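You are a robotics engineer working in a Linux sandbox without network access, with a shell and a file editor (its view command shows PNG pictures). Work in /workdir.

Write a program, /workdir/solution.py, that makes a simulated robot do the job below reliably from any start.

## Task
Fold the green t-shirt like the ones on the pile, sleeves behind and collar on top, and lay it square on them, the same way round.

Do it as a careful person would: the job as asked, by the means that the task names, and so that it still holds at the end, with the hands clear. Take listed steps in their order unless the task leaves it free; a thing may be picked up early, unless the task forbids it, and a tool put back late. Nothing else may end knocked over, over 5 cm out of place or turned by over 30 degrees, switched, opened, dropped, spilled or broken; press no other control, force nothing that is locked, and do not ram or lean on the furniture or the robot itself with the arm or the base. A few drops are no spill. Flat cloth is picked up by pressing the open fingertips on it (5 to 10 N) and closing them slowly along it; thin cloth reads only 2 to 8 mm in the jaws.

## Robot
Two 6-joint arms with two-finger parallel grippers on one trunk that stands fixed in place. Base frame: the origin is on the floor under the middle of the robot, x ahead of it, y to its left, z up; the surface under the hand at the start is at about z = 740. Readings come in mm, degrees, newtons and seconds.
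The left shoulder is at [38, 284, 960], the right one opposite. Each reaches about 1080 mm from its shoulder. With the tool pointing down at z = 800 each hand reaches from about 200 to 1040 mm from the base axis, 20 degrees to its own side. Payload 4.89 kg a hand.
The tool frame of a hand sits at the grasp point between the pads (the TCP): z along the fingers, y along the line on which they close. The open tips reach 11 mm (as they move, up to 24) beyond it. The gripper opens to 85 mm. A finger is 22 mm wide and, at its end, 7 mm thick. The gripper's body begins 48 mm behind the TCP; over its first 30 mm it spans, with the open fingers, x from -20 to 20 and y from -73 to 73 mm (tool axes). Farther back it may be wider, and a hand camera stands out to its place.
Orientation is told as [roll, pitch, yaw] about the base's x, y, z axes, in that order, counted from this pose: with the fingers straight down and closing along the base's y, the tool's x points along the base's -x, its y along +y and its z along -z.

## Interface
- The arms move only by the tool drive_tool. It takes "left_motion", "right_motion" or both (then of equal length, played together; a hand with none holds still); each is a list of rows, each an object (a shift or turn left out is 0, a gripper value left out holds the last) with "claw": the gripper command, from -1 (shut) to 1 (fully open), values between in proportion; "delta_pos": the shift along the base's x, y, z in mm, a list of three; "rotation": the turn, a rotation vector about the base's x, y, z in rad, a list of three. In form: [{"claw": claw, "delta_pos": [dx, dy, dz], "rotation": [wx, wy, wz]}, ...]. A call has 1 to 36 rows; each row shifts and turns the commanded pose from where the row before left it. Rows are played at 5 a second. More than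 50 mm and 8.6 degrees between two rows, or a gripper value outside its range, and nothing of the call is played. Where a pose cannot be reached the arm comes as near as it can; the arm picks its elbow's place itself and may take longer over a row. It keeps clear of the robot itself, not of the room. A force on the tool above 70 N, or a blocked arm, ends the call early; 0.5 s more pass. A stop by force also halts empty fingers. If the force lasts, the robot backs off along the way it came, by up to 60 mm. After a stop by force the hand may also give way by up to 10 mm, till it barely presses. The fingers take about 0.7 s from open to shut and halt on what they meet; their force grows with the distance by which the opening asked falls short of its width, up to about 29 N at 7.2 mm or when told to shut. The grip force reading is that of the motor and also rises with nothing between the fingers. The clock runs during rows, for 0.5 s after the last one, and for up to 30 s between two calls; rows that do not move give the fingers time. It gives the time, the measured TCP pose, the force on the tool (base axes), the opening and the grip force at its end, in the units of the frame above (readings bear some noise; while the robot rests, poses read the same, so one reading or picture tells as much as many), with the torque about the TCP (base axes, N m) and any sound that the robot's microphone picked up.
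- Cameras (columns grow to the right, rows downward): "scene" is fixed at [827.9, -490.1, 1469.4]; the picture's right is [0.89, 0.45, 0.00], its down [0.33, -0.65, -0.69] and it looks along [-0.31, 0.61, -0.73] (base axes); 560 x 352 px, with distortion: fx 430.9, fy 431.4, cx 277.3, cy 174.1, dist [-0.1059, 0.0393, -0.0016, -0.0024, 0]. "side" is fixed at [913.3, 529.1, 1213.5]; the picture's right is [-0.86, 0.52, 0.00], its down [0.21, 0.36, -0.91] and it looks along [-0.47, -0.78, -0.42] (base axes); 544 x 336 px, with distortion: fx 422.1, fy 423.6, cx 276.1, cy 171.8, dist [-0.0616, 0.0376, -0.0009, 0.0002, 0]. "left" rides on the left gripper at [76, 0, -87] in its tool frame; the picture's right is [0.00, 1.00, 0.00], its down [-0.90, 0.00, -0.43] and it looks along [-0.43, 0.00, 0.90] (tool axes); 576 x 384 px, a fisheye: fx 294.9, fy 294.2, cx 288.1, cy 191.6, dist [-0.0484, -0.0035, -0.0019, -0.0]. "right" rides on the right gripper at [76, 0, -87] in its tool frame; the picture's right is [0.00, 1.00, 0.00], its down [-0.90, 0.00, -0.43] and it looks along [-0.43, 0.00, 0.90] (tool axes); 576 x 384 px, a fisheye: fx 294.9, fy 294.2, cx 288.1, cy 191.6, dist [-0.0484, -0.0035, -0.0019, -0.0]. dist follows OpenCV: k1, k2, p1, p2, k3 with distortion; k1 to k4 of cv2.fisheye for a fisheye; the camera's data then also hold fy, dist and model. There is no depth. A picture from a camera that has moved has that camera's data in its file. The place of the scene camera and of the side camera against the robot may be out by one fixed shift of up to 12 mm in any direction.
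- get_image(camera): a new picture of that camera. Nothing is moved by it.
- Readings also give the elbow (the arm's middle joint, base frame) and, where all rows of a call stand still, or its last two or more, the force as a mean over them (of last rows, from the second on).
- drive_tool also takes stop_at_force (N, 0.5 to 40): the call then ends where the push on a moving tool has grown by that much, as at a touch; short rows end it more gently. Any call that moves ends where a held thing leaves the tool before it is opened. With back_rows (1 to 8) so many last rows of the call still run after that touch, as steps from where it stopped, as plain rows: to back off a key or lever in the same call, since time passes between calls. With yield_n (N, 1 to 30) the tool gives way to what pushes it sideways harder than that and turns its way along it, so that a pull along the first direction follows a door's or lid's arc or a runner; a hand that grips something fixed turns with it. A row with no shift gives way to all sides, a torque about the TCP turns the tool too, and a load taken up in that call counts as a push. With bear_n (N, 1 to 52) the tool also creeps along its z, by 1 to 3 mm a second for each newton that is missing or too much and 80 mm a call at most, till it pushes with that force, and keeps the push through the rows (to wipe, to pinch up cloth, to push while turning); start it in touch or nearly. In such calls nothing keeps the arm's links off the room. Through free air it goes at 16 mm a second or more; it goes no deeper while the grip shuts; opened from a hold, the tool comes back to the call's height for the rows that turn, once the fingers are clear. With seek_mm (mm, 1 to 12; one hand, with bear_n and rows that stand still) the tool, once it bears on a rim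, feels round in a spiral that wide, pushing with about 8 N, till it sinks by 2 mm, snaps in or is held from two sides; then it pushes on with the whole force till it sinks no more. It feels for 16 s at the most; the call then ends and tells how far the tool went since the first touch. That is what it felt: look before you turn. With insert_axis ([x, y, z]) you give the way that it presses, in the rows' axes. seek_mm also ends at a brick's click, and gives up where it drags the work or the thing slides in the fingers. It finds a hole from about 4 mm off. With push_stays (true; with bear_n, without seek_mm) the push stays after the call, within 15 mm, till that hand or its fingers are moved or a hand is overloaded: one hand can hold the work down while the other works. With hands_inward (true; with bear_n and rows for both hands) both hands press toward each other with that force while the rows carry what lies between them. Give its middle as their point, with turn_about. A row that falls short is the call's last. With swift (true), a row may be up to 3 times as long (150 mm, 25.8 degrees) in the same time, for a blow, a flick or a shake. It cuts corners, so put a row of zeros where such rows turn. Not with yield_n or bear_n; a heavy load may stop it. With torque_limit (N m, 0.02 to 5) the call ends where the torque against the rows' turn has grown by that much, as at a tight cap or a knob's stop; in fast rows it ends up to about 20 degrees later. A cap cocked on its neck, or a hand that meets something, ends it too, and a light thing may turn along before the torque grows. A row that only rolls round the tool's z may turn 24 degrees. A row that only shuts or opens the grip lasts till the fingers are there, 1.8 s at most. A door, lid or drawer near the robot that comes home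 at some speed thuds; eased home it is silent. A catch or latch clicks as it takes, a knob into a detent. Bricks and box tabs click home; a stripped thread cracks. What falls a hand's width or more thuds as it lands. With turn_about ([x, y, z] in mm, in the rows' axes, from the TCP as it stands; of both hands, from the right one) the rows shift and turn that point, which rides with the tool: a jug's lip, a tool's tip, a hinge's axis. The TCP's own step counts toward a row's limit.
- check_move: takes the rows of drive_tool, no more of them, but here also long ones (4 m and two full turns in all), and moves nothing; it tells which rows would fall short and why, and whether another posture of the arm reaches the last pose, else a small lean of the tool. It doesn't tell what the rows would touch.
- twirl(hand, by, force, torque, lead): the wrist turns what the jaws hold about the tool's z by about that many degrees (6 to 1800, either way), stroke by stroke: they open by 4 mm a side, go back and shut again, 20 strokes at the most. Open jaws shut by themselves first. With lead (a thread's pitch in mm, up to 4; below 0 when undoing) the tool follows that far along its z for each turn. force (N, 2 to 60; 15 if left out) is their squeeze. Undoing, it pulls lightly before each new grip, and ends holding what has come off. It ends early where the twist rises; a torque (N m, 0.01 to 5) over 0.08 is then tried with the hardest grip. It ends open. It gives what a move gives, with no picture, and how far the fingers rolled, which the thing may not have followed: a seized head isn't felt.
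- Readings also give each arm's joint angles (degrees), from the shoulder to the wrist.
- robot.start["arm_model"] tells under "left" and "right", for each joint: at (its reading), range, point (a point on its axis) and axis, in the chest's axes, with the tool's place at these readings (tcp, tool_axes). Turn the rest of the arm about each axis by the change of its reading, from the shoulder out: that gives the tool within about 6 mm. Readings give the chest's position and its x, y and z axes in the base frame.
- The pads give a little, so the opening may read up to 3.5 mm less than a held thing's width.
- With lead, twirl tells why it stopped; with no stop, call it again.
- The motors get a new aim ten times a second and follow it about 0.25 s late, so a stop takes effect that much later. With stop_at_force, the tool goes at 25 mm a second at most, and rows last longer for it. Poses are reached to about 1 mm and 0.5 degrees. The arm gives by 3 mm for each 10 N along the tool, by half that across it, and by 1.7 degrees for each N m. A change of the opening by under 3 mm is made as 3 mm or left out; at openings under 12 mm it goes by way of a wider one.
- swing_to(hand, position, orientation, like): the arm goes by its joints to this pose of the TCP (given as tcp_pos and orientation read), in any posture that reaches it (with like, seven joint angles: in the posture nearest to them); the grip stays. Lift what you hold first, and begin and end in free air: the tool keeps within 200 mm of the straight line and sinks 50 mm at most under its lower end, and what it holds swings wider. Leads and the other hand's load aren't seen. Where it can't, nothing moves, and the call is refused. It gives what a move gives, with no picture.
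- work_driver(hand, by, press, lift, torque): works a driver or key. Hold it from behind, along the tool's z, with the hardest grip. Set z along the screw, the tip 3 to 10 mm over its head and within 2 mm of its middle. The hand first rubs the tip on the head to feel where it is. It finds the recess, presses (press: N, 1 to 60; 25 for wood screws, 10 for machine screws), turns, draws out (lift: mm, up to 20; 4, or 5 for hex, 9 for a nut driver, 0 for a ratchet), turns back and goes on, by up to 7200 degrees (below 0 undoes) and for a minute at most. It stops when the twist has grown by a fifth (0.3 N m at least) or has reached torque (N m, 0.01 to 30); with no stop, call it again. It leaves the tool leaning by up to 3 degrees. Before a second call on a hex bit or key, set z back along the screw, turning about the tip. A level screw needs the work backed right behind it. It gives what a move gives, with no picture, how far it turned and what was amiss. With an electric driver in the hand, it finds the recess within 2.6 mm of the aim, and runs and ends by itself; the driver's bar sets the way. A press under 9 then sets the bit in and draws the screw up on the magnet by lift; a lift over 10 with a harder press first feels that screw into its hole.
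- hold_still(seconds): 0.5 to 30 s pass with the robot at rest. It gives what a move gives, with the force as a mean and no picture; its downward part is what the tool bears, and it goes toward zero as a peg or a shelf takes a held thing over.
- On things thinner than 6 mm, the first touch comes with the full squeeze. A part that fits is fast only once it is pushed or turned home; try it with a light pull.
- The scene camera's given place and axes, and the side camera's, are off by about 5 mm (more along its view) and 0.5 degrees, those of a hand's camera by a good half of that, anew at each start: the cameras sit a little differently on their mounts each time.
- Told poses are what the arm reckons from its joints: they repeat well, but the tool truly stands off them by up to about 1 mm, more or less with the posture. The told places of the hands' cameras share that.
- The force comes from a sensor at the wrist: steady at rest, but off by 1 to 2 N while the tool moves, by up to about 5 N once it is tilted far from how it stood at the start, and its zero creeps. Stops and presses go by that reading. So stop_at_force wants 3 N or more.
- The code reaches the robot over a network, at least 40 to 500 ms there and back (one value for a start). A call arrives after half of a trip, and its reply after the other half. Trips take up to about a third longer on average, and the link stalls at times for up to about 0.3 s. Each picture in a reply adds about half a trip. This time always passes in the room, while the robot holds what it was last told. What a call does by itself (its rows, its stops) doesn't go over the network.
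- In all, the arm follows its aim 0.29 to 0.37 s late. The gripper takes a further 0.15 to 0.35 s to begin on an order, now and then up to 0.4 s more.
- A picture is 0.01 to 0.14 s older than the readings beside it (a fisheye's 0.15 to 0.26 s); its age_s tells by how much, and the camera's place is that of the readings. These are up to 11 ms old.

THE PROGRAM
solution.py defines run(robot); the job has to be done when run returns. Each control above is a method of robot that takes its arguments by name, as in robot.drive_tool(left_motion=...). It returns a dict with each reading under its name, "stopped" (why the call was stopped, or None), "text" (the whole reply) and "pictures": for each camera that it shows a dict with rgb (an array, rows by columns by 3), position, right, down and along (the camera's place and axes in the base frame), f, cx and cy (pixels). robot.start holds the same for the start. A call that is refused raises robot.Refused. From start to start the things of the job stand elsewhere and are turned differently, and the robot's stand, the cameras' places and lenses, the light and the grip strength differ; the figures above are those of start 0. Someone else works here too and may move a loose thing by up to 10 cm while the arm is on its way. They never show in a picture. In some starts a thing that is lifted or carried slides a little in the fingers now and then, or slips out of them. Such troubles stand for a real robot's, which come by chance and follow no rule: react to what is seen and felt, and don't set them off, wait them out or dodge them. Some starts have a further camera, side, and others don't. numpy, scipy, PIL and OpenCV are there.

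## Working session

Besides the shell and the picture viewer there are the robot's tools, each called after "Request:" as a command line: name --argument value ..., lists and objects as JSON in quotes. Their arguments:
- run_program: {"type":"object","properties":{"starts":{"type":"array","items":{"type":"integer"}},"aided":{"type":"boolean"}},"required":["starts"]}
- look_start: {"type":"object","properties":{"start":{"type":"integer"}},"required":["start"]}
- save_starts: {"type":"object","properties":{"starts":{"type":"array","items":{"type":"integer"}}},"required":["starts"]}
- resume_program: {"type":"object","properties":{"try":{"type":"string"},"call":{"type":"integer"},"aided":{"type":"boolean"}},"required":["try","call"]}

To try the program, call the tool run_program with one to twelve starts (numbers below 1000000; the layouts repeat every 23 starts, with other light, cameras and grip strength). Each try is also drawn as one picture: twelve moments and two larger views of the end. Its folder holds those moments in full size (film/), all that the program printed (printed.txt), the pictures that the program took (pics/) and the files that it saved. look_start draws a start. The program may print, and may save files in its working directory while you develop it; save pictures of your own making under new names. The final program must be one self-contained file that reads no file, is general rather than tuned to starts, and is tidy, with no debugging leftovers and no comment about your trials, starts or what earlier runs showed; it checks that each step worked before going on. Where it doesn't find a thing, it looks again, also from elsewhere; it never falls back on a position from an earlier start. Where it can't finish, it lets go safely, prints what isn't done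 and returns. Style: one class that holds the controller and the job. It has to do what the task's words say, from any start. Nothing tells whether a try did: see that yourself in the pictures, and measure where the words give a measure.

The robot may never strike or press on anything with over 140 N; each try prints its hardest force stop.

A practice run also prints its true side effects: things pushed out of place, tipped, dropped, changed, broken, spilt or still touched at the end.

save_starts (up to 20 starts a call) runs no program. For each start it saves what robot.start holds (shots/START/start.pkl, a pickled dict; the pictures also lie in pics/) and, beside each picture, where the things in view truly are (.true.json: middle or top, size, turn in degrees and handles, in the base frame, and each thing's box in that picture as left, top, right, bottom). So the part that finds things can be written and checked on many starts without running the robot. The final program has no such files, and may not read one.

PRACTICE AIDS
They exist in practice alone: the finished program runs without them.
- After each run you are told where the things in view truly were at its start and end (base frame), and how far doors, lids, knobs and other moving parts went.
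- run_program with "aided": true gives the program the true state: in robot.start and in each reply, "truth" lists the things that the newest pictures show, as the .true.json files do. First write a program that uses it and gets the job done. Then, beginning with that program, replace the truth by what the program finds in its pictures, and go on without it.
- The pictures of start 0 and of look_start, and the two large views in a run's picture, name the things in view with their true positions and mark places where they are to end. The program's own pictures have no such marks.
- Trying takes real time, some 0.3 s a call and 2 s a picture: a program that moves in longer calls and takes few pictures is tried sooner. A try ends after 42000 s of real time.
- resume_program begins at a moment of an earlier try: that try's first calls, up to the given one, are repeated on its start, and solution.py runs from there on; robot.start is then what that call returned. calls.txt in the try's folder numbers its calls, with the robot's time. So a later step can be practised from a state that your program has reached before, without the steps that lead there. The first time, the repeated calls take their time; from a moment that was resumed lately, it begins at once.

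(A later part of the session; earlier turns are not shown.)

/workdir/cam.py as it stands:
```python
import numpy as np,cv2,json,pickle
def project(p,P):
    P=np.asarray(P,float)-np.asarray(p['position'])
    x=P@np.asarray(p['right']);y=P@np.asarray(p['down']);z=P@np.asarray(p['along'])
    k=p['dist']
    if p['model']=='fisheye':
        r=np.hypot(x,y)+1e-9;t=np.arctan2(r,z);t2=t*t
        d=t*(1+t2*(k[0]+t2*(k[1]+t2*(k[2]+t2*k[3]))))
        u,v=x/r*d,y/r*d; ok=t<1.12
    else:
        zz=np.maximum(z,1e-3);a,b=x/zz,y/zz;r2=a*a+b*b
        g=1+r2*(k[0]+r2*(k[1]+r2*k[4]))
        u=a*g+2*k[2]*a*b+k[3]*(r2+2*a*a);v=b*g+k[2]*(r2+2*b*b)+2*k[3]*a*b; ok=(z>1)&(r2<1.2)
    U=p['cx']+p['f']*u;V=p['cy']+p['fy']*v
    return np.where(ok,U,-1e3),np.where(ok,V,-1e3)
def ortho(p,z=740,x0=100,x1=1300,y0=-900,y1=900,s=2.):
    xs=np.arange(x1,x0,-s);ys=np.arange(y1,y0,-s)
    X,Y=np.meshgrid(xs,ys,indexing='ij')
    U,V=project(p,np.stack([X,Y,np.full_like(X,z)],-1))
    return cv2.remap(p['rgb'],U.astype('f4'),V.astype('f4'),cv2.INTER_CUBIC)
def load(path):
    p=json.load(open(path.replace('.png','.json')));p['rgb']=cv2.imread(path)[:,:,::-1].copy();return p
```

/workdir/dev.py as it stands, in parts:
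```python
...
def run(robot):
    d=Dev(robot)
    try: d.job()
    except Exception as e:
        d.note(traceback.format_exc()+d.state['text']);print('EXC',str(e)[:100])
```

```bash
cd /workdir; for s in 71 72 75 76 77 79 81 82 84 91 94 98; do echo "== $s"; grep -E "VAR|fit |SETBACK|packet \[|final off|Setback|pinched|collar turn|strip middle" runs/009_start$s/log.txt | cut -c1-170 | sed 's/ at \[[^]]*\]//g'; done; cat mont.py view.py crop.py
```

```text
== 71
[10s w44] VAR {'LEAN3': -55.0}
[15s w69] fit [ 505. -303.   53.] mis [263. 215.  38.] print 0 hem False
[31s w311] pinched 4.8 mm, 6.0 mm
[55s w1281] fit [ 693. -392.  109.] mis [ 5.  4. 65.] print 0 hem True
[66s w1425] pinched 2.9 mm, 3.6 mm
[90s w2098] fit [637. -45. 272.] mis [ 3. 10. 28.] print 4056 hem True
[103s w2233] pinched 4.3 mm, 4.1 mm
[127s w2874] fit [ 925. -272.  183.] mis [ 5. 26. 10.] print 0 hem False
[143s w3047] pinched 4.1 mm, 0.0 mm
[150s w3273] pinched 0.0 mm
[158s w3524] pinched 0.0 mm
[160s w3597] SETBACK a pinch came up empty | None
[167s w3709] fit [ 925. -270.  182.] mis [ 2. 28.  6.] print 0 hem False
== 72
[9s w48] VAR {}
[13s w68] fit [435. 161. 357.] mis [259. 226.  63.] print 0 hem False
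[26s w347] pinched 4.8 mm, 4.0 mm
[50s w1209] fit [646.  78.  70.] mis [ 5. 10. 70.] print 3928 hem True
[62s w1356] pinched 5.2 mm, 4.4 mm
[84s w1966] fit [962. 192. 181.] mis [ 5.  4. 13.] print 0 hem False
[84s w1966] collar turn 2.25
[95s w2134] pinched 3.2 mm, 4.4 mm
[104s w2357] fit [963. 192. 183.] mis [ 4. 12. 15.]
    raise Setback("a hand did not get where it was sent")
<run_path>.Setback: a hand did not get where it was sent
== 75
[12s w54] VAR {'LEAN3': -40.0}
[17s w80] fit [ 411. -100.  353.] mis [260. 228.  68.] print 0 hem False
[35s w338] pinched 3.5 mm, 3.9 mm
[61s w1440] fit [719. -73. 108.] mis [ 6. 35. 71.] print 0 hem True
[75s w1615] pinched 3.5 mm, 2.3 mm
[100s w2236] fit [957.  -0. 180.] mis [4. 3. 9.] print 0 hem False
[100s w2236] collar turn 2.0
[114s w2389] pinched 3.5 mm, 2.7 mm
[124s w2731] fit [958.  -1. 181.] mis [3. 6. 7.]
[137s w2872] pinched 4.7 mm, 3.9 mm
[150s w3534] fit [960. -11. 179.] mis [8. 3. 9.]
[150s w3534] strip middle 1 beyond [-17.  -3.   2.   3.]
[166s w3701] pinched 2.7 mm, 2.0 mm
[188s w4090] packet [879. -18.   4.] [205. 204.]
[204s w4416] pinched 3.1 mm, 6.6 mm
[230s w4860] final off [ 4. 22.] turn 30.9 size [243. 216.] extent [-94. -97.] [115. 154.]
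== 76
[9s w42] VAR {'ONE': True}
[14s w65] fit [446. -80.  19.] mis [262. 217.  51.] print 0 hem False
[33s w356] pinched 3.6 mm, 5.6 mm
[56s w1404] fit [659.  59.  76.] mis [ 4.  5. 86.] print 2556 hem True
[69s w1587] pinched 4.8 mm, 4.0 mm
[91s w2177] fit [978.   5. 183.] mis [23.  5. 13.] print 0 hem False
[91s w2177] collar turn 1.75
[102s w2359] pinched 3.6 mm, 4.0 mm
[112s w2792] fit [981.   8. 184.] mis [31.  5. 13.]
[124s w2922] pinched 2.0 mm, 2.0 mm
[134s w3201] fit [977.  10. 185.] mis [29.  4.  9.]
[134s w3201] strip middle -0 beyond [-12.   1.   5.   6.]
[150s w3402] pinched 4.0 mm, 4.4 mm
[169s w3752] packet [889.   5.   7.] [206. 205.]
[178s w3882] pinched 3.2 mm
[198s w4446] final off [25. -1.] turn -9.6 size [228. 185.] extent [ -86. -102.] [138.  97.]
== 77
[12s w55] VAR {}
[18s w78] fit [387. 127. 329.] mis [256. 223.  67.] print 0 hem False
[34s w363] pinched 4.4 mm, 5.5 mm
[60s w1301] fit [ 726. -155.  107.] mis [ 6.  6. 71.] print 0 hem True
[73s w1428] pinched 2.3 mm, 3.7 mm
[99s w2125] fit [959. -17. 181.] mis [ 5. 11.  8.] print 0 hem False
[99s w2125] collar turn 1.25
[112s w2295] pinched 3.7 mm, 2.8 mm
[122s w2552] fit [963.  -8. 183.] mis [ 3.  9. 12.]
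[134s w2767] pinched 3.9 mm, 3.2 mm
[147s w3105] fit [962. -10. 184.] mis [10. 11. 12.]
[147s w3105] strip middle 2 beyond [-20.  -3.  -1.   3.]
[165s w3290] pinched 7.6 mm, 3.9 mm
[186s w3711] packet [884. -17.   3.] [222. 182.]
[200s w3880] pinched 6.9 mm, 6.4 mm
[225s w4623] final off [4. 3.] turn -0.4 size [221. 192.] extent [-106.  -98.] [115. 103.]
== 79
[9s w44] VAR {'ONE': True, 'LEAN3': 35.0}
[13s w64] fit [417.  57. 346.] mis [259. 228.  66.] print 0 hem False
[29s w399] pinched 4.0 mm, 3.5 mm
[51s w1314] fit [673. -82. 106.] mis [ 6.  4. 70.] print 0 hem True
[62s w1460] pinched 3.5 mm, 4.0 mm
[84s w2090] fit [915. -15. 181.] mis [5. 7. 9.] print 0 hem False
[84s w2090] collar turn 1.0
[95s w2248] pinched 3.5 mm, 3.2 mm
[104s w2467] fit [916. -13. 182.] mis [ 4.  7. 10.]
[113s w2604] pinched 4.0 mm, 2.9 mm
[123s w2900] fit [914. -18. 182.] mis [9. 3. 9.]
[123s w2900] strip middle -1 beyond [-14.  -2.   2.   3.]
[138s w3101] pinched 6.1 mm, 2.4 mm
[157s w3516] packet [832. -20.   5.] [203. 184.]
[166s w3667] pinched 8.0 mm
[185s w4112] final off [19. -6.] turn -11.1 size [243. 167.] extent [ -93. -104.] [141.  85.]
== 81
[12s w56] VAR {'LEAN3': -40.0}
[17s w84] fit [ 498. -117.   31.] mis [261. 213.  36.] print 0 hem False
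[37s w348] pinched 4.7 mm, 7.1 mm
[64s w1359] fit [652.  40.  72.] mis [ 6. 12. 76.] print 3748 hem True
[79s w1534] pinched 6.5 mm, 2.5 mm
[106s w2300] fit [975.  -8. 179.] mis [ 5.  5. 18.] print 0 hem False
[106s w2300] collar turn -0.5
[120s w2445] pinched 1.9 mm, 3.1 mm
[131s w2785] fit [975.  -3. 179.] mis [ 5.  6. 14.]
[145s w2946] pinched 4.0 mm, 4.0 mm
[156s w3351] fit [974.  -6. 180.] mis [ 7.  3. 12.]
[156s w3351] strip middle 1 beyond [-11.  -3.   0.   2.]
[174s w3525] pinched 5.9 mm, 5.3 mm
[199s w3919] packet [889. -10.  -0.] [200. 185.]
[213s w4097] pinched 7.1 mm, 7.1 mm
[237s w4793] final off [ 1. -4.] turn 4.7 size [195. 208.] extent [ -95. -113.] [ 97. 111.]
== 82
[11s w52] VAR {'ONE': True, 'LEAN3': -40.0}
[16s w78] fit [ 433. -145.    3.] mis [262. 229.  63.] print 0 hem False
[29s w321] pinched 3.5 mm, 6.4 mm
[54s w1406] fit [ 647. -105.  111.] mis [ 5. 15. 61.] print 0 hem True
[67s w1570] pinched 3.5 mm, 2.6 mm
[91s w2198] fit [864.  -9. 181.] mis [ 6. 14.  8.] print 0 hem False
[91s w2198] collar turn 0.25
[104s w2341] pinched 1.6 mm, 3.5 mm
[117s w2680] fit [868.  -1. 182.] mis [6. 8. 9.]
[128s w2821] pinched 3.2 mm, 2.6 mm
[140s w3139] fit [868.  -5. 182.] mis [11.  2.  7.]
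[140s w3139] strip middle 0 beyond [-10.  -1.   1.   3.]
[156s w3328] pinched 3.8 mm, 5.8 mm
[177s w3755] packet [791.  -9.   4.] [219. 193.]
[188s w3910] pinched 4.5 mm
[210s w4604] final off [ 7. -2.] turn -17.3 size [236. 165.] extent [ -97. -119.] [119.  82.]
== 84
[11s w49] VAR {'ONE': True, 'LEAN3': 55.0, 'OPEN3': 60.0}
[16s w75] fit [ 256. -304.   50.] mis [262. 216.  43.] print 0 hem False
[30s w331] pinched 4.0 mm, 4.4 mm
[53s w1330] fit [ 541. -102.  109.] mis [ 7. 28. 67.] print 0 hem True
[65s w1478] pinched 3.6 mm, 3.2 mm
[90s w2203] fit [797. -24. 177.] mis [ 5. 11.  6.] print 0 hem False
[90s w2203] collar turn 1.0
[102s w2358] pinched 4.0 mm, 2.8 mm
[112s w2645] fit [799. -15. 179.] mis [4. 6. 7.]
[124s w2795] pinched 3.2 mm, 2.8 mm
[134s w3092] fit [798. -20. 178.] mis [5. 2. 5.]
[134s w3092] strip middle -0 beyond [-10.  -2.   0.   3.]
[154s w3310] pinched 6.8 mm, 6.8 mm
    raise Setback(f"a move ended early ({self.state['stopped']})")
<run_path>.Setback: a move ended early (stopped in row 4 (left hand): the held thing left the tool; the commanded pose is now the measured one)
== 91
[9s w49] VAR {'ONE': True, 'LEAN3': 35.0, 'OPEN3': 32.0}
[13s w69] fit [145. -43. 338.] mis [267. 232.  74.] print 0 hem False
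[25s w393] pinched 4.5 mm, 6.6 mm
[47s w1291] fit [546. -97. 109.] mis [ 5. 35. 71.] print 0 hem True
[60s w1457] pinched 5.6 mm, 3.1 mm
[83s w2093] fit [793.  -6. 180.] mis [ 8.  5. 10.] print 0 hem False
[83s w2093] collar turn 2.0
[94s w2251] pinched 4.9 mm, 2.4 mm
[102s w2440] fit [796.  -1. 182.] mis [7. 7. 6.]
[111s w2573] pinched 2.8 mm, 2.1 mm
[120s w2848] fit [796.   0. 182.] mis [7. 5. 6.]
[120s w2848] strip middle 0 beyond [-9.  2.  4.  5.]
[135s w3066] pinched 4.5 mm, 2.1 mm
[153s w3435] packet [723.  -5.   1.] [227. 191.]
[162s w3598] pinched 3.1 mm
[184s w4091] final off [10.  3.] turn 6.7 size [230. 210.] extent [-105. -110.] [125. 127.]
== 94
[11s w54] VAR {'LEAN3': -55.0, 'DASH': 110.0}
[16s w76] fit [ 502. -287.   52.] mis [260. 213.  39.] print 0 hem False
[29s w394] pinched 3.6 mm, 4.0 mm
[53s w1401] fit [702. -77. 111.] mis [ 7.  6. 58.] print 0 hem True
[65s w1534] pinched 4.4 mm, 2.7 mm
[88s w2162] fit [912.  -5. 179.] mis [ 4. 10.  8.] print 0 hem False
[88s w2162] collar turn -0.25
[101s w2319] pinched 2.7 mm, 2.3 mm
[110s w2547] fit [912.  -2. 179.] mis [10.  7.  7.]
[121s w2759] pinched 3.6 mm, 3.1 mm
[131s w3033] fit [913.  -6. 178.] mis [10.  4.  6.]
[131s w3033] strip middle 0 beyond [-13.  -1.   2.   4.]
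[150s w3236] pinched 4.0 mm, 2.1 mm
[170s w3661] packet [835.  -5.  -1.] [206. 184.]
[182s w3846] pinched 6.7 mm, 8.4 mm
[208s w4703] final off [-4. 18.] turn 29.6 size [219. 169.] extent [-95. -89.] [ 82. 122.]
== 98
[10s w49] VAR {}
[14s w69] fit [ 434. -183.   41.] mis [263. 217.  40.] print 0 hem False
[31s w396] pinched 4.8 mm, 4.4 mm
[54s w1369] fit [739. -65. 110.] mis [ 7.  6. 69.] print 0 hem True
[66s w1509] pinched 4.0 mm, 3.6 mm
[88s w2130] fit [966.  -5. 180.] mis [ 3. 13.  8.] print 0 hem False
[88s w2130] collar turn 0.0
[99s w2283] pinched 2.3 mm, 5.2 mm
[109s w2523] fit [968.  -2. 180.] mis [3. 8. 7.]
[120s w2734] pinched 4.0 mm, 2.3 mm
[130s w3017] fit [968.  -2. 181.] mis [5. 3. 7.]
[130s w3017] strip middle 0 beyond [-8. -0.  2.  3.]
[147s w3226] pinched 6.7 mm, 3.6 mm
[166s w3633] packet [903.   0.  -2.] [232. 197.]
[177s w3812] pinched 4.0 mm, 1.7 mm
    raise Setback(f"a move ended early ({self.state['stopped']})")
<run_path>.Setback: a move ended early (stopped in row 31 (right hand): the held thing left the tool; the commanded pose is now the measured one)
import sys,cv2,numpy as np
# mont.py out cols width files...
out,cols,w=sys.argv[1],int(sys.argv[2]),int(sys.argv[3]);fs=sys.argv[4:]
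ims=[]
for f in fs:
    i=cv2.imread(f);h=int(round(w*i.shape[0]/i.shape[1]))
    i=cv2.resize(i,(w,h),interpolation=cv2.INTER_AREA if w<i.shape[1] else cv2.INTER_CUBIC)
    cv2.putText(i,'/'.join(f.split('/')[-3:])[-28:].replace('.png','').replace('pics/',''),(3,12),0,.42,(0,255,255),1);ims.append(i)
H=max(i.shape[0] for i in ims)
ims=[cv2.copyMakeBorder(i,0,H-i.shape[0],0,0,0) for i in ims]
while len(ims)%cols: ims.append(np.zeros_like(ims[0]))
cv2.imwrite(out,np.vstack([np.hstack(ims[i:i+cols]) for i in range(0,len(ims),cols)]),[1,90])
import sys,json,numpy as np,cv2
# view.py out cols size half files...
out,cols,size,half=sys.argv[1],int(sys.argv[2]),int(sys.argv[3]),int(sys.argv[4]);ims=[]
for f in sys.argv[5:]:
    d=np.load(f);m=d['mask'];im=d['im'][...,::-1].copy();r,c=np.nonzero(m);cr,cc=(r.min()+r.max())/2,(c.min()+c.max())/2
    k=size/half # px per cell
    M=np.array([[-k,0,size/2+k*cc],[0,-k,size/2+k*cr]]);o=cv2.warpAffine(im,M,(size,size),flags=cv2.INTER_CUBIC)
    g=np.median(im[m],0).max();o=cv2.convertScaleAbs(o,alpha=min(2.2,165/g))
    px=lambda p:tuple(int(v) for v in M@[(p[1]+900)/2,(p[0]-100)/2,1])
    T=json.loads(str(d['truth'])).get('green t-shirt')
    if T:
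        for p,col in zip(T['own_corners']+[T['neck']],[(0,0,255),(255,0,255),(255,0,0),(255,255,0),(0,0,0)]): cv2.circle(o,px(p),3,col,1)
    for p in d['pts']: cv2.drawMarker(o,px(p),(0,255,255),0,7,1)
    cv2.putText(o,f.split('/')[-2].replace('_start','.')+' '+f.split('/')[-1][:-4],(3,12),0,.42,(255,0,0),1);ims.append(o)
while len(ims)%cols: ims.append(np.zeros_like(ims[0]))
cv2.imwrite(out,np.vstack([np.hstack(ims[i:i+cols]) for i in range(0,len(ims),cols)]),[1,90])
import sys,json,cv2,numpy as np
from cam import *
# crop.py out cols size halfmm  file:x,y,z ...   crop round a projected base point
out,cols,size,half=sys.argv[1],int(sys.argv[2]),int(sys.argv[3]),float(sys.argv[4]);ims=[]
for a in sys.argv[5:]:
    f,p=a.split(':');p=np.array(p.split(','),float);J=json.load(open(f.replace('.png','.json')));im=cv2.imread(f)
    r=p-np.array(J['position']);x,y,z=(r@np.array(J[k]) for k in('right','down','along'));u,v=J['cx']+J['f']*x/z,J['cy']+J['f']*y/z;k=size/2/(J['f']*half/z)
    o=cv2.warpAffine(im,np.array([[k,0,size/2-k*u],[0,k,size*.375-k*v]]),(size,int(size*.75)),flags=cv2.INTER_CUBIC)
    cv2.putText(o,f.split('/')[1].replace('_start','.')+' '+f.split('/')[-1][:-4],(3,12),0,.42,(0,255,255),1);ims.append(o)
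while len(ims)%cols: ims.append(np.zeros_like(ims[0]))
cv2.imwrite(out,np.vstack([np.hstack(ims[i:i+cols]) for i in range(0,len(ims),cols)]),[1,90])
```

```bash
cd /workdir && python3 view.py tmp/a.jpg 6 260 360 $(for s in 75 76 77 79 81 82 91 94 98; do ls runs/009_start$s/v*_packet.npz; ls runs/009_start$s/v*_done.npz 2>/dev/null; done)
```

```text
(no output)
```

View /workdir/tmp/a.jpg

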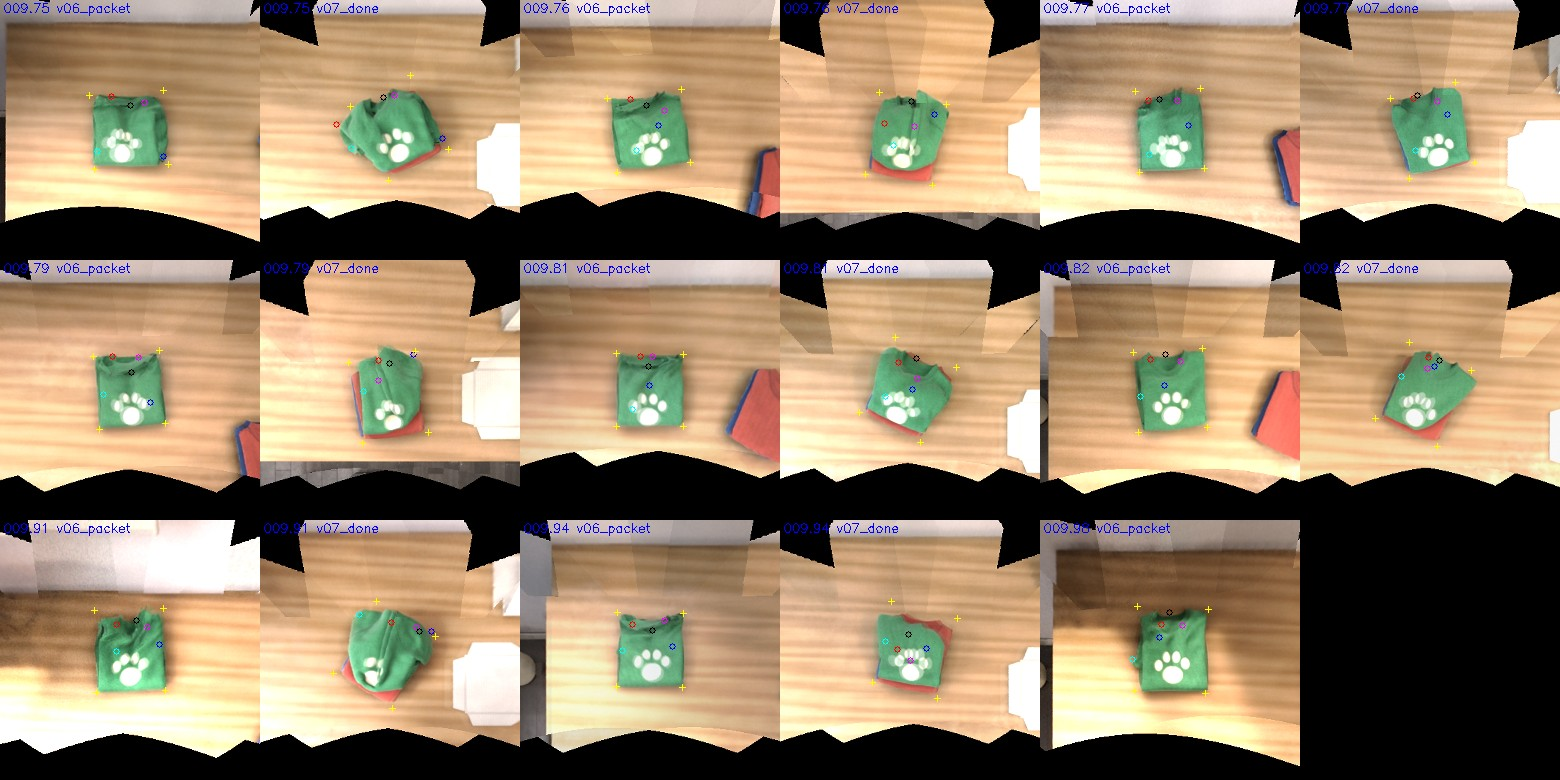

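```bash
cd /workdir && python3 view.py tmp/a.jpg 4 380 170 $(for s in 75 76 77 79 81 82 91 94 98; do ls runs/009_start$s/v*_packet.npz; done) runs/009_start77/v07_done.npz runs/009_start81/v07_done.npz runs/009_start94/v07_done.npz; ls runs/009_start77/pics | tr '\n' ' '; python3 -c "
import json
S=json.load(open('tmp/stands.json'))
for k,v in S.items(): print(k,{a:(b if not isinstance(b,list) else [round(x) for x in b]) for a,b in v.items()})"
```

```text
000_left.json 000_left.png 000_right.json 000_right.png 000_scene.json 000_scene.png 000_side.json 000_side.png 002_left.json 002_left.png 003_right.json 003_right.png 005_left.json 005_left.png 006_right.json 006_right.png 009_right.json 009_right.png 012_right.json 012_right.png 015_left.json 015_left.png 016_right.json 016_right.png 019_left.json 019_left.png 020_right.json 020_right.png 030_scene.json 030_scene.png 031_side.json 031_side.png 034_scene.json 034_scene.png 035_side.json 035_side.png 040_left.json 040_left.png 041_right.json 041_right.png 044_left.json 044_left.png 045_right.json 045_right.png 055_scene.json 055_scene.png 056_side.json 056_side.png 059_scene.json 059_scene.png 060_side.json 060_side.png 065_left.json 065_left.png 066_right.json 066_right.png 069_left.json 069_left.png 070_right.json 070_right.png 075_scene.json 075_scene.png 076_side.json 076_side.png 081_left.json 081_left.png 082_right.json 082_right.png 084_left.json 084_left.png 085_right.json 085_right.png 091_scene.json 091_scene.png 092_side.json 092_side.png 097_left.json 097_left.png 098_right.json 098_right.png 101_right.json 101_right.png 102_left.json 102_left.png 107_scene.json 107_scene.png 108_side.json 108_side.png 112_right.json 112_right.png 115_right.json 115_right.png 117_left.json 117_left.png 118_right.json 118_right.png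 119_scene.json 119_scene.png 120_side.json 120_side.png 122_left.json 122_left.png 123_right.json 123_right.png 128_scene.json 128_scene.png 129_side.json 129_side.png 131_scene.json 131_scene.png 132_side.json 132_side.png 136_right.json 136_right.png 139_right.json 139_right.png 140_scene.json 140_scene.png 141_side.json 141_side.png 0 {'near': 452, 'left': 388, 'pile': [620, -420], 'yaw': 7.0, 'heap': [764, -17]}
1 {'near': 400, 'left': 392, 'pile': [582, -309], 'yaw': -14.0, 'heap': [687, -9]}
2 {'near': 448, 'left': 300, 'pile': [764, -506], 'yaw': -15.0, 'heap': [771, -96]}
3 {'near': 496, 'left': 684, 'pile': [804, -118], 'yaw': 7.0, 'heap': [758, 242]}
4 {'near': 200, 'left': 488, 'pile': [490, -348], 'yaw': -6.0, 'heap': [498, 144]}
5 {'near': 496, 'left': 396, 'pile': [750, -385], 'yaw': -12.0, 'heap': [801, -78]}
6 {'near': 496, 'left': 332, 'pile': [808, -502], 'yaw': 26.0, 'heap': [737, -37]}
7 {'near': 516, 'left': 412, 'pile': [722, -378], 'yaw': -11.0, 'heap': [780, -71]}
8 {'near': 500, 'left': 448, 'pile': [790, -412], 'yaw': 13.0, 'heap': [707, 47]}
9 {'near': 448, 'left': 436, 'pile': [775, -289], 'yaw': 30.0, 'heap': [761, 63]}
10 {'near': 440, 'left': 444, 'pile': [642, -418], 'yaw': 9.0, 'heap': [747, 74]}
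11 {'near': 220, 'left': 488, 'pile': [373, -338], 'yaw': -13.0, 'heap': [512, 104]}
12 {'near': 500, 'left': 436, 'pile': [822, -339], 'yaw': -26.0, 'heap': [823, -26]}
13 {'near': 396, 'left': 352, 'pile': [721, -354], 'yaw': -25.0, 'heap': [746, -29]}
14 {'near': 256, 'left': 360, 'pile': [473, -546], 'yaw': 23.0, 'heap': [499, -75]}
15 {'near': 260, 'left': 344, 'pile': [488, -490], 'yaw': -27.0, 'heap': [535, -119]}
16 {'near': 396, 'left': 384, 'pile': [613, -367], 'yaw': -17.0, 'heap': [744, -60]}
17 {'near': 312, 'left': 384, 'pile': [494, -376], 'yaw': 25.0, 'heap': [615, -71]}
18 {'near': 200, 'left': 380, 'pile': [531, -366], 'yaw': 3.0, 'heap': [506, -83]}
19 {'near': 400, 'left': 436, 'pile': [730, -425], 'yaw': 3.0, 'heap': [720, 63]}
20 {'near': 304, 'left': 788, 'pile': [590, 20], 'yaw': 15.0, 'heap': [583, 400]}
21 {'near': 216, 'left': 388, 'pile': [547, -320], 'yaw': 6.0, 'heap': [517, -80]}
22 {'near': 204, 'left': 384, 'pile': [483, -488], 'yaw': -31.0, 'heap': [481, -69]}
```

View /workdir/tmp/a.jpg

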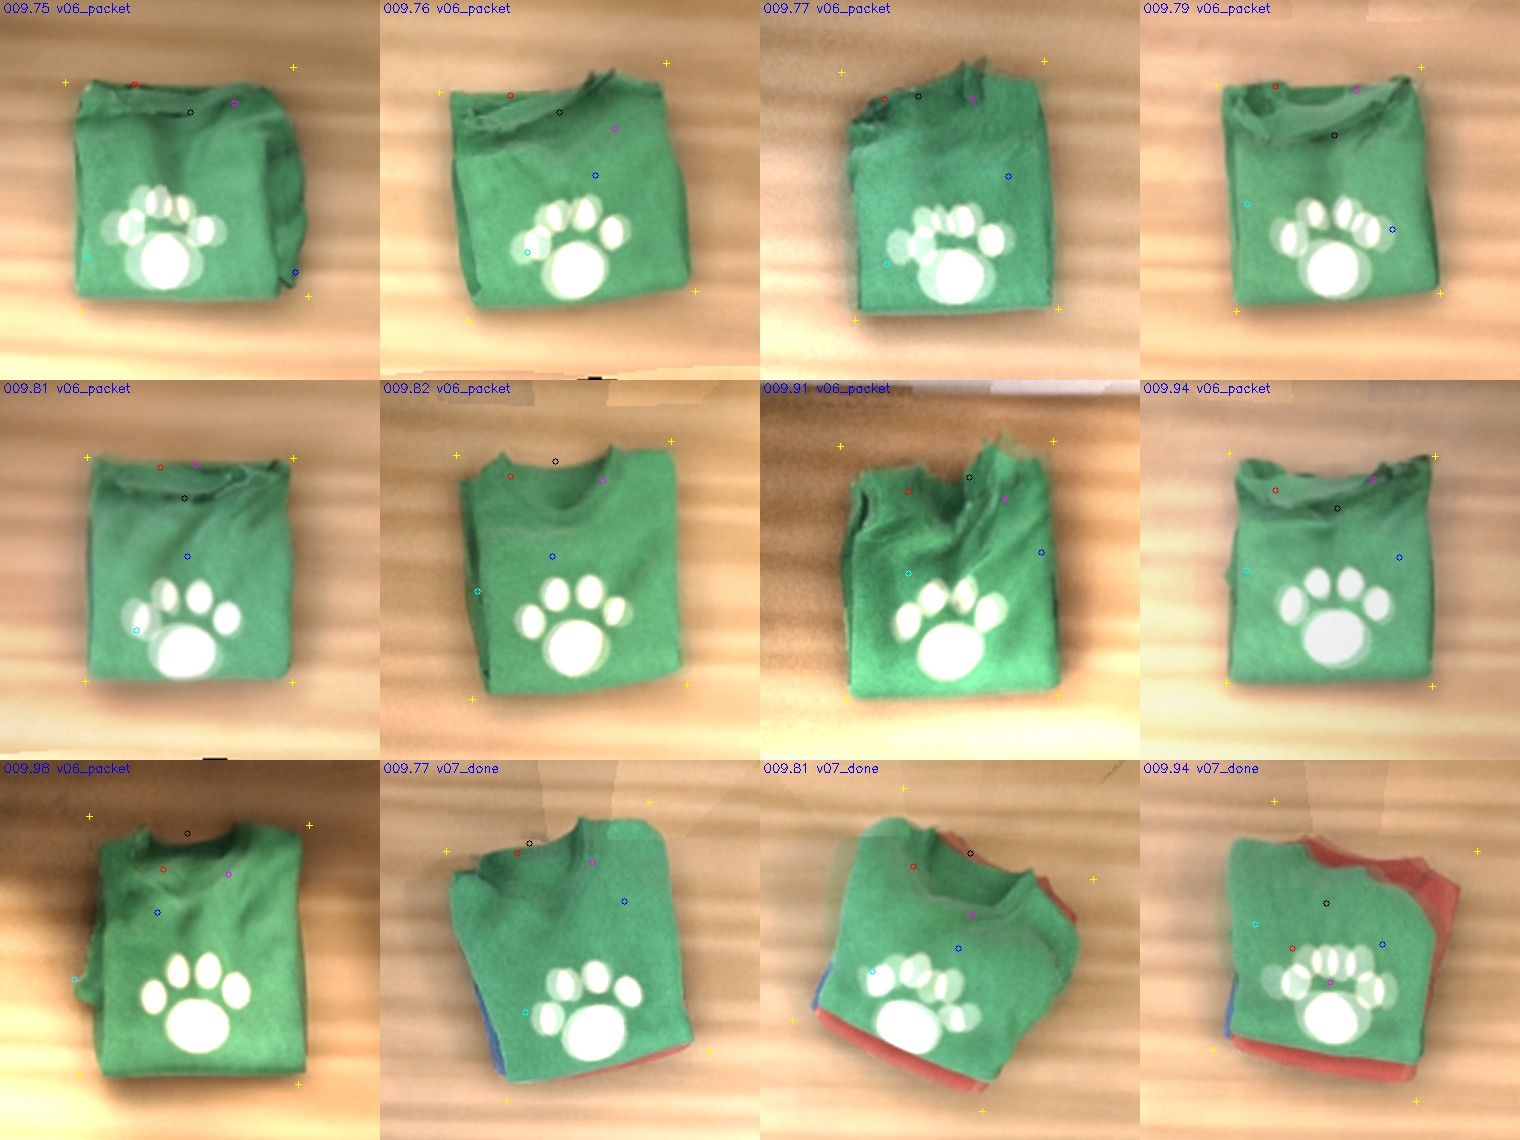

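```bash
cd /workdir && tail -1 tmp/sol_007.py | cut -c1-1200; ls runs/007_start*/v*packet*.npz runs/007_start*/v*done*.npz | tr '\n' ' '; python3 view.py tmp/a.jpg 7 220 170 $(ls runs/007_start*/v*packet*.npz) runs/007_start47/v*done*.npz runs/007_start50/v*done*.npz; grep -v "view " runs/009_start71/log.txt | cut -c1-200 | head -20; tail -12 runs/009_start72/log.txt | cut -c1-400
```

```text
VAR=[{'pile': [764.0, -506.0]}, {'pile': [808.0, -502.0], 'ONE': True, 'APART': 8.0}, {'pile': [620.0, -420.0], 'OPEN2': 26.0, 'OPEN3': 34.0}, {'pile': [775.0, -289.0], 'APART': 0.0}, {'pile': [804.0, -118.0], 'HANG': True, 'EDGE': 180, 'FLIP': True, 'OPEN3': 34.0}, {'pile': [494.0, -376.0], 'HANG': True, 'APART': 8.0, 'OPEN2': 26.0}, {'pile': [490.0, -348.0], 'HANG': True, 'EDGE': 180, 'FLIP': True}, {'pile': [547.0, -320.0], 'LEAN2': 55.0}, {'pile': [373.0, -338.0], 'HANG': True, 'EDGE': 0, 'FLIP': True, 'INSET3': 24.0, 'OPEN3': 44.0}, {'pile': [582.0, -309.0], 'HANG': True, 'EDGE': 180, 'END2': 16.0, 'SIDE2': 16.0}, {'pile': [590.0, 20.0], 'HANG': True, 'EDGE': 0, 'FLIP': True, 'INSET3': 24.0, 'OPEN3': 44.0}, {'pile': [473.0, -546.0], 'ONE': True, 'LEAN2': 55.0, 'OPEN3': 34.0}]
runs/007_start46/v06_packet.npz runs/007_start46/v07_done.npz runs/007_start47/v06_packet.npz runs/007_start47/v07_done.npz runs/007_start48/v06_packet.npz runs/007_start48/v07_done.npz runs/007_start49/v08_packet.npz runs/007_start50/v06_packet.npz runs/007_start50/v07_done.npz runs/007_start52/v06_packet.npz runs/007_start52/v07_done.npz runs/007_start55/v06_packet.npz runs/007_start55/v07_done.npz runs/007_start57/v06_packet.npz runs/007_start57/v07_done.npz runs/007_start60/v06_packet.npz runs/007_start60/v07_done.npz runs/007_start66/v06_packet.npz runs/007_start66/v07_done.npz runs/007_start67/v06_packet.npz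 runs/007_start67/v07_done.npz [4s w21] table from x 450 to 1146, up to y -26
[10s w44] pile at [ 761. -508.  -14.], [219. 177.] mm, top 785
[10s w44] true pile {'name': 'folded red t-shirt', 'centre': [764.0, -506.0, 771.0], 'size': [189.0, 229.0, 21.0], 'yaw': -105.0, 'tilt': 0, 'foot_top_z': [761.0, 782.0]}
[10s w44] VAR {'LEAN3': -55.0}
[15s w69] shared 0.25
[15s w69] fit [ 505. -303.   53.] mis [263. 215.  38.] print 0 hem False
[15s w78] lay ends at [640. -66.  90.] line 180
[25s w112] left drift [0. 4.] error 0.03
[25s w118] right drift [-2.  0.] error 0.03
[31s w311] pinched 4.8 mm at [704.   6. 742. -51.  -1.   0.], 6.0 mm at [ 849. -184.  743.  -51.   -0.   -0.]
[37s w631] span 239 tension 0.15 slack 0.25
[38s w696] span 265 tension 0.00 slack 0.25
[40s w779] span 291 tension -0.25 slack 0.25
[42s w859] span 317 tension 1.76 slack 0.25
[42s w859] gaps 4.8 5.5
[48s w1142] gaps 4.3 5.5
[55s w1280] shared 0.57
[55s w1281] fit [ 693. -392.  109.] mis [ 5.  4. 65.] print 0 hem True
[55s w1281] lay ends at [640. -66.  90.] line 180
[61s w1297] left drift [0. 0.] error 0.02
right_orientation: [-1.4, -35.6, 3.3]
right_wrist_force: [0.7, -1.8, -0.8]
right_ft_torque: [0.23, -0.04, 0.17]
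right_finger_gap: 31.6
right_grasp_force: 0.1
right_joint angles: [52.3, 67.7, 0.0, 33.7, 125.5, 117.0, 43.5]
right_elbow: [294.9, -105.1, 1121.0]
right hand out of reach, approached as far as the arm can: row 10 (row 10: the arm would meet the other arm; short by 23.0 mm and 2.0 degrees)
left joints allow a turn about the tool's z of: [170.0, -170.0]
right joints allow a turn about the tool's z of: [130.0, -210.0]
chest position: [0.3, 0.0, 959.9]
chest axes: [[1.0, 0.0001, -0.0002], [-0.0001, 1.0, -0.0001], [0.0002, 0.0001, 1.0]]
```

View /workdir/tmp/a.jpg

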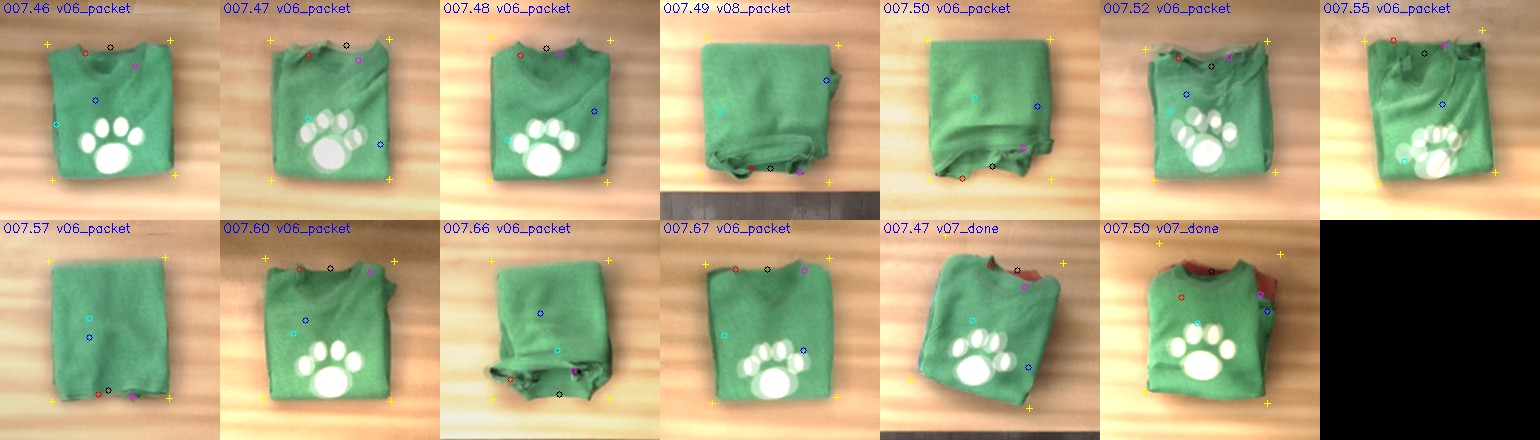

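```bash
cd /workdir && grep -n "LEAN2, " -A2 tmp/core_007.py | head; sed -n '/def fold_half/,/Stacking/p' tmp/core_007.py; for s in 46 47 48 52 55 60 63 67; do echo $s $(grep -h VAR runs/007_start$s/log.txt | cut -d' ' -f4-); grep pinched runs/007_start$s/log.txt | tail -2 | head -1; done; for s in 75 76 77 79 81 82 91 94 98; do echo $s; grep pinched runs/009_start$s/log.txt | tail -2 | head -1; done
```

```text
724:    LEAN2, OPEN2, APART, OVER, SIDE2, END2 = 35.0, 34.0, 4.0, 20.0, 22.0, 22.0
725-    OPEN3, INSET3, SLOW, SHORT, EDGE, HANG, FLIP, ONE, LIMIT = 44.0, 8.0, 26.0, 14.0, -90, False, False, False, 50.0
726-
--
775:        fold = -way * unit(frame[2]), to_base(frame, crease), self.LEAN2, 24.0, self.OPEN2, 8, self.APART
776-        if not (self.turn_over(places, *fold) or self.turn_over([np.mean(places, axis=0)], *fold)):
777-            raise Setback("the fold is out of reach")
    def fold_half(self, mask, frame):
        """Folds the collar's half onto the hem's. Gives roughly the frame of the folded shirt."""
        line = to_frame(frame, outline_of(mask))
        top = line[:, 0].max()
        crease = top - self.pile_size[0] - (-6 if self.FLIP else self.OVER)
        way = -1 if self.FLIP else 1
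        places = []
        for side in (1, -1):
            end = line[way * line[:, 0] > (way * line[:, 0]).max() - 110]
            across = side * (np.percentile(side * end[:, 1], 90) - self.SIDE2)
            places.append(to_base(frame, way * ((way * end[np.abs(end[:, 1] - across) < 6, 0]).max() - self.END2), across))
        fold = -way * unit(frame[2]), to_base(frame, crease), self.LEAN2, 24.0, self.OPEN2, 8, self.APART
        if not (self.turn_over(places, *fold) or self.turn_over([np.mean(places, axis=0)], *fold)):
            raise Setback("the fold is out of reach")
        return np.r_[to_base(frame, crease - way * self.pile_size[0] / 2), wrap(frame[2] + 180 * (not self.FLIP))]

    # ---- Stacking
46
[144s w3505] pinched 2.7 mm at [540. -73. 747. -88.   1. -20.], 1.9 mm at [543.  60. 744. -88.   0.   0.]
47
[142s w3544] pinched 4.8 mm at [465.  -2. 743.  86.  -0.  -0.], 5.5 mm at [491. 132. 745. -93.  -0.   0.]
48
[133s w3292] pinched 3.6 mm at [531. -73. 749.  90.  -0. -30.], 5.6 mm at [538.  56. 744.  90.  -0.  -0.]
52
[133s w3316] pinched 4.0 mm at [587. -71. 744.  89.  -0.   0.], 3.1 mm at [594.  64. 745. -91.  -0.   0.]
55
[135s w3366] pinched 4.0 mm at [521. -25. 744.  92.  -0.  -0.], 1.6 mm at [527. 108. 744. -87.  -0.   0.]
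60
[150s w3721] pinched 2.4 mm at [393. -73. 744.  91.  -0.  -0.], 2.4 mm at [413.  65. 745. -89.   0.   0.]
63
[101s w2756] pinched 2.0 mm at [748. 125. 743.   1.  -0.  -0.], 4.5 mm at [467. 155. 744.   1.  -0.  -0.]
67
[145s w3700] pinched 1.6 mm at [391. -41. 743.  92.   0.  -0.], 2.0 mm at [409.  90. 745. -88.  -0.  -0.]
75
[166s w3701] pinched 2.7 mm at [573. -71. 744.  90.  -1.  -0.], 2.0 mm at [581.  57. 744. -91.  -0.  -0.]
76
[150s w3402] pinched 4.0 mm at [607. -97. 744.  95.  -0.  -0.], 4.4 mm at [600.  43. 745. -85.  -0.   0.]
77
[165s w3290] pinched 7.6 mm at [ 586. -102.  744.   94.   -0.    0.], 3.9 mm at [574.  31. 743. -86.  -0.   0.]
79
[138s w3101] pinched 6.1 mm at [531. -88. 746. -89.   0. -20.], 2.4 mm at [533.  43. 745. -88.  -0.  10.]
81
[174s w3525] pinched 5.9 mm at [592. -61. 745.  90.   0.  -0.], 5.3 mm at [587.  65. 744. -91.  -0.   0.]
82
[156s w3328] pinched 3.8 mm at [484. -88. 746.  92.   0. -10.], 5.8 mm at [487.  50. 746.  92.  -1.  10.]
91
[135s w3066] pinched 4.5 mm at [414. -91. 744.  93.   0.   0.], 2.1 mm at [418.  53. 744. -88.  -0.   0.]
94
[150s w3236] pinched 4.0 mm at [529. -63. 744.  88.  -1.  -0.], 2.1 mm at [539.  73. 744. -91.   0.  -0.]
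98
[147s w3226] pinched 6.7 mm at [582. -72. 744.  91.  -0.  -0.], 3.6 mm at [586.  63. 744. -90.   0.   0.]
```

```bash
cd /workdir && python3 - <<'E'
import glob,subprocess,json,numpy as np
args=[]
for s in (75,76,79,81,82,94,98,77):
    d=f'runs/009_start{s}/pics/'
    p=np.load(glob.glob(f'runs/009_start{s}/v*packet.npz')[0])['pts'].mean(0)
    for cam in ('scene','side'):
        fs=sorted(glob.glob(d+f'*_{cam}.png'))
        if len(fs)>7: args.append(f'{fs[7]}:{p[0]+30:.0f},{p[1]:.0f},770')
print(len(args))
subprocess.run(['python3','crop.py','tmp/a.jpg','4','380','190']+args)
E
```

```text
16
```

View /workdir/tmp/a.jpg

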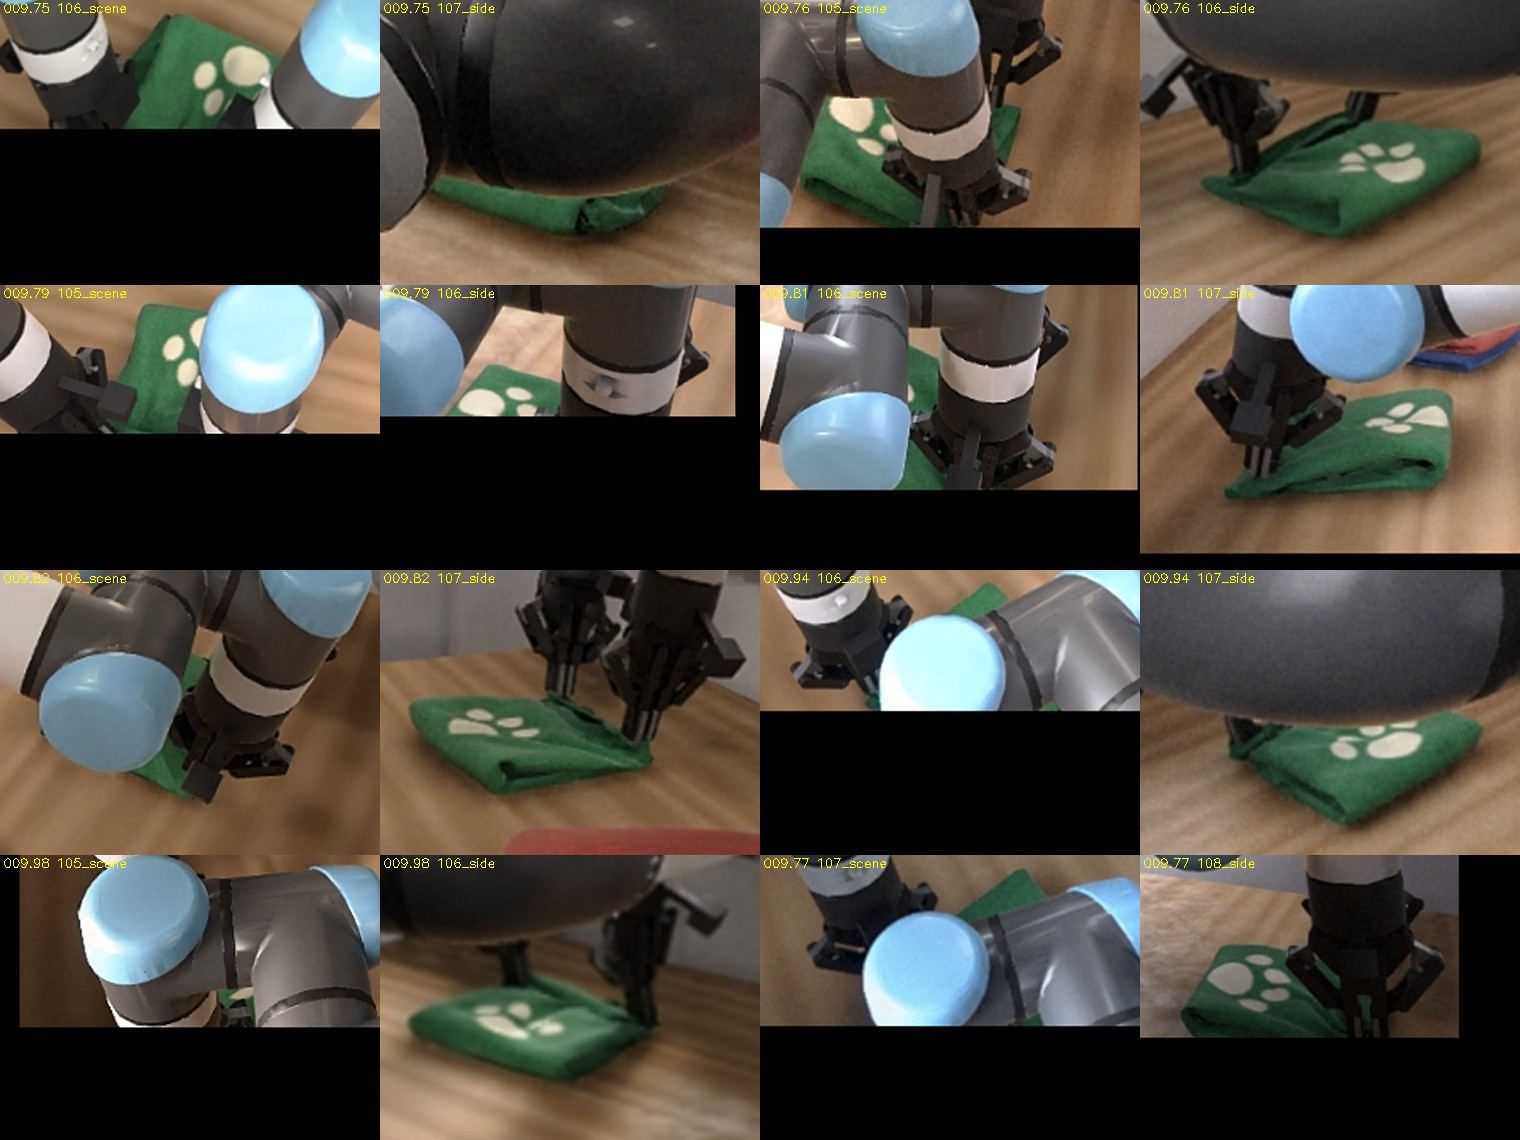

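```bash
cd /workdir && python3 mont.py tmp/a.jpg 3 480 runs/009_start71/pics/000_scene.png runs/009_start71/pics/002_left.png runs/009_start71/pics/005_left.png runs/009_start71/pics/003_right.png runs/009_start71/pics/000_left.png runs/009_start91/pics/002_left.png; grep -h "table from" runs/00[5-9]_start*/log.txt /dev/null | wc -l; python3 - <<'E'
import glob,json,re
S=json.load(open('tmp/stands.json'))
for f in sorted(glob.glob('runs/00[6-9]_start*/log.txt')):
    n=int(f.split('start')[1].split('/')[0]);m=re.search(r'table from x (\d+) to (\d+), up to y (-?\d+)',open(f).read())
    if m:
        a,b,c=map(int,m.groups());s=S[str(n%23)]
        if abs(a-s['near'])>15 or abs(c-s['left'])>15 or abs(b-s['near']-700)>20: print(f,a,b,c,s['near'],s['left'])
E
grep -B3 -A26 "Setback: a hand" runs/009_start72/log.txt | cut -c1-200 | grep -v "force\|torque\|grasp" | head -24; grep "line " runs/009_start72/log.txt | tail -7 | cut -c1-120
```

```text
36
runs/006_start30/log.txt 485 1198 392 516 412
runs/006_start32/log.txt 430 1150 416 448 436
runs/006_start34/log.txt 196 890 490 220 488
runs/006_start37/log.txt 254 948 344 256 360
runs/006_start40/log.txt 296 988 390 312 384
runs/007_start48/log.txt 448 1138 282 448 300
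runs/007_start57/log.txt 202 890 480 220 488
runs/007_start60/log.txt 248 942 342 256 360
runs/007_start67/log.txt 198 894 390 216 388
runs/009_start71/log.txt 450 1146 -26 448 300
runs/009_start76/log.txt 496 1192 388 516 412
runs/009_start77/log.txt 496 1192 410 500 448
    ~~~~~~~~~^^^^^^^^^^^^^^^^^^^^^^^^^^^^^^^^^^^^^^^^^^^^^^^^^^^^^^^^^^^^^^^^^^^^^^^^^^^^^^^^^^^^^^^^^^
  File "solution.py", line 322, in move
    raise Setback("a hand did not get where it was sent")
<run_path>.Setback: a hand did not get where it was sent
t: 108.1
left_tcp_pos: [898.0, 325.4, 890.6]
left_orientation: [-0.2, -0.1, 2.8]
left_finger_gap: 31.2
left_joint angles: [-2.8, 54.7, 0.0, 46.1, 100.8, 89.8, 0.1]
left_elbow: [407.0, 430.1, 1206.1]
left hand out of reach, approached as far as the arm can: row 10 (row 10: the arm would meet the other arm; short by 18.0 mm and 0.0 degrees)
right_tcp_pos: [626.7, 351.6, 887.4]
right_orientation: [-1.4, -35.6, 3.3]
right_finger_gap: 31.6
right_joint angles: [52.3, 67.7, 0.0, 33.7, 125.5, 117.0, 43.5]
right_elbow: [294.9, -105.1, 1121.0]
right hand out of reach, approached as far as the arm can: row 10 (row 10: the arm would meet the other arm; short by 23.0 mm and 2.0 degrees)
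left joints allow a turn about the tool's z of: [170.0, -170.0]
right joints allow a turn about the tool's z of: [130.0, -210.0]
chest position: [0.3, 0.0, 959.9]
chest axes: [[1.0, 0.0001, -0.0002], [-0.0001, 1.0, -0.0001], [0.0002, 0.0001, 1.0]]
  File "solution.py", line 904, in run
  File "solution.py", line 882, in job
  File "solution.py", line 774, in fold_side
  File "solution.py", line 749, in turn_over
  File "solution.py", line 581, in pinch
  File "solution.py", line 409, in travel
  File "solution.py", line 322, in move
```

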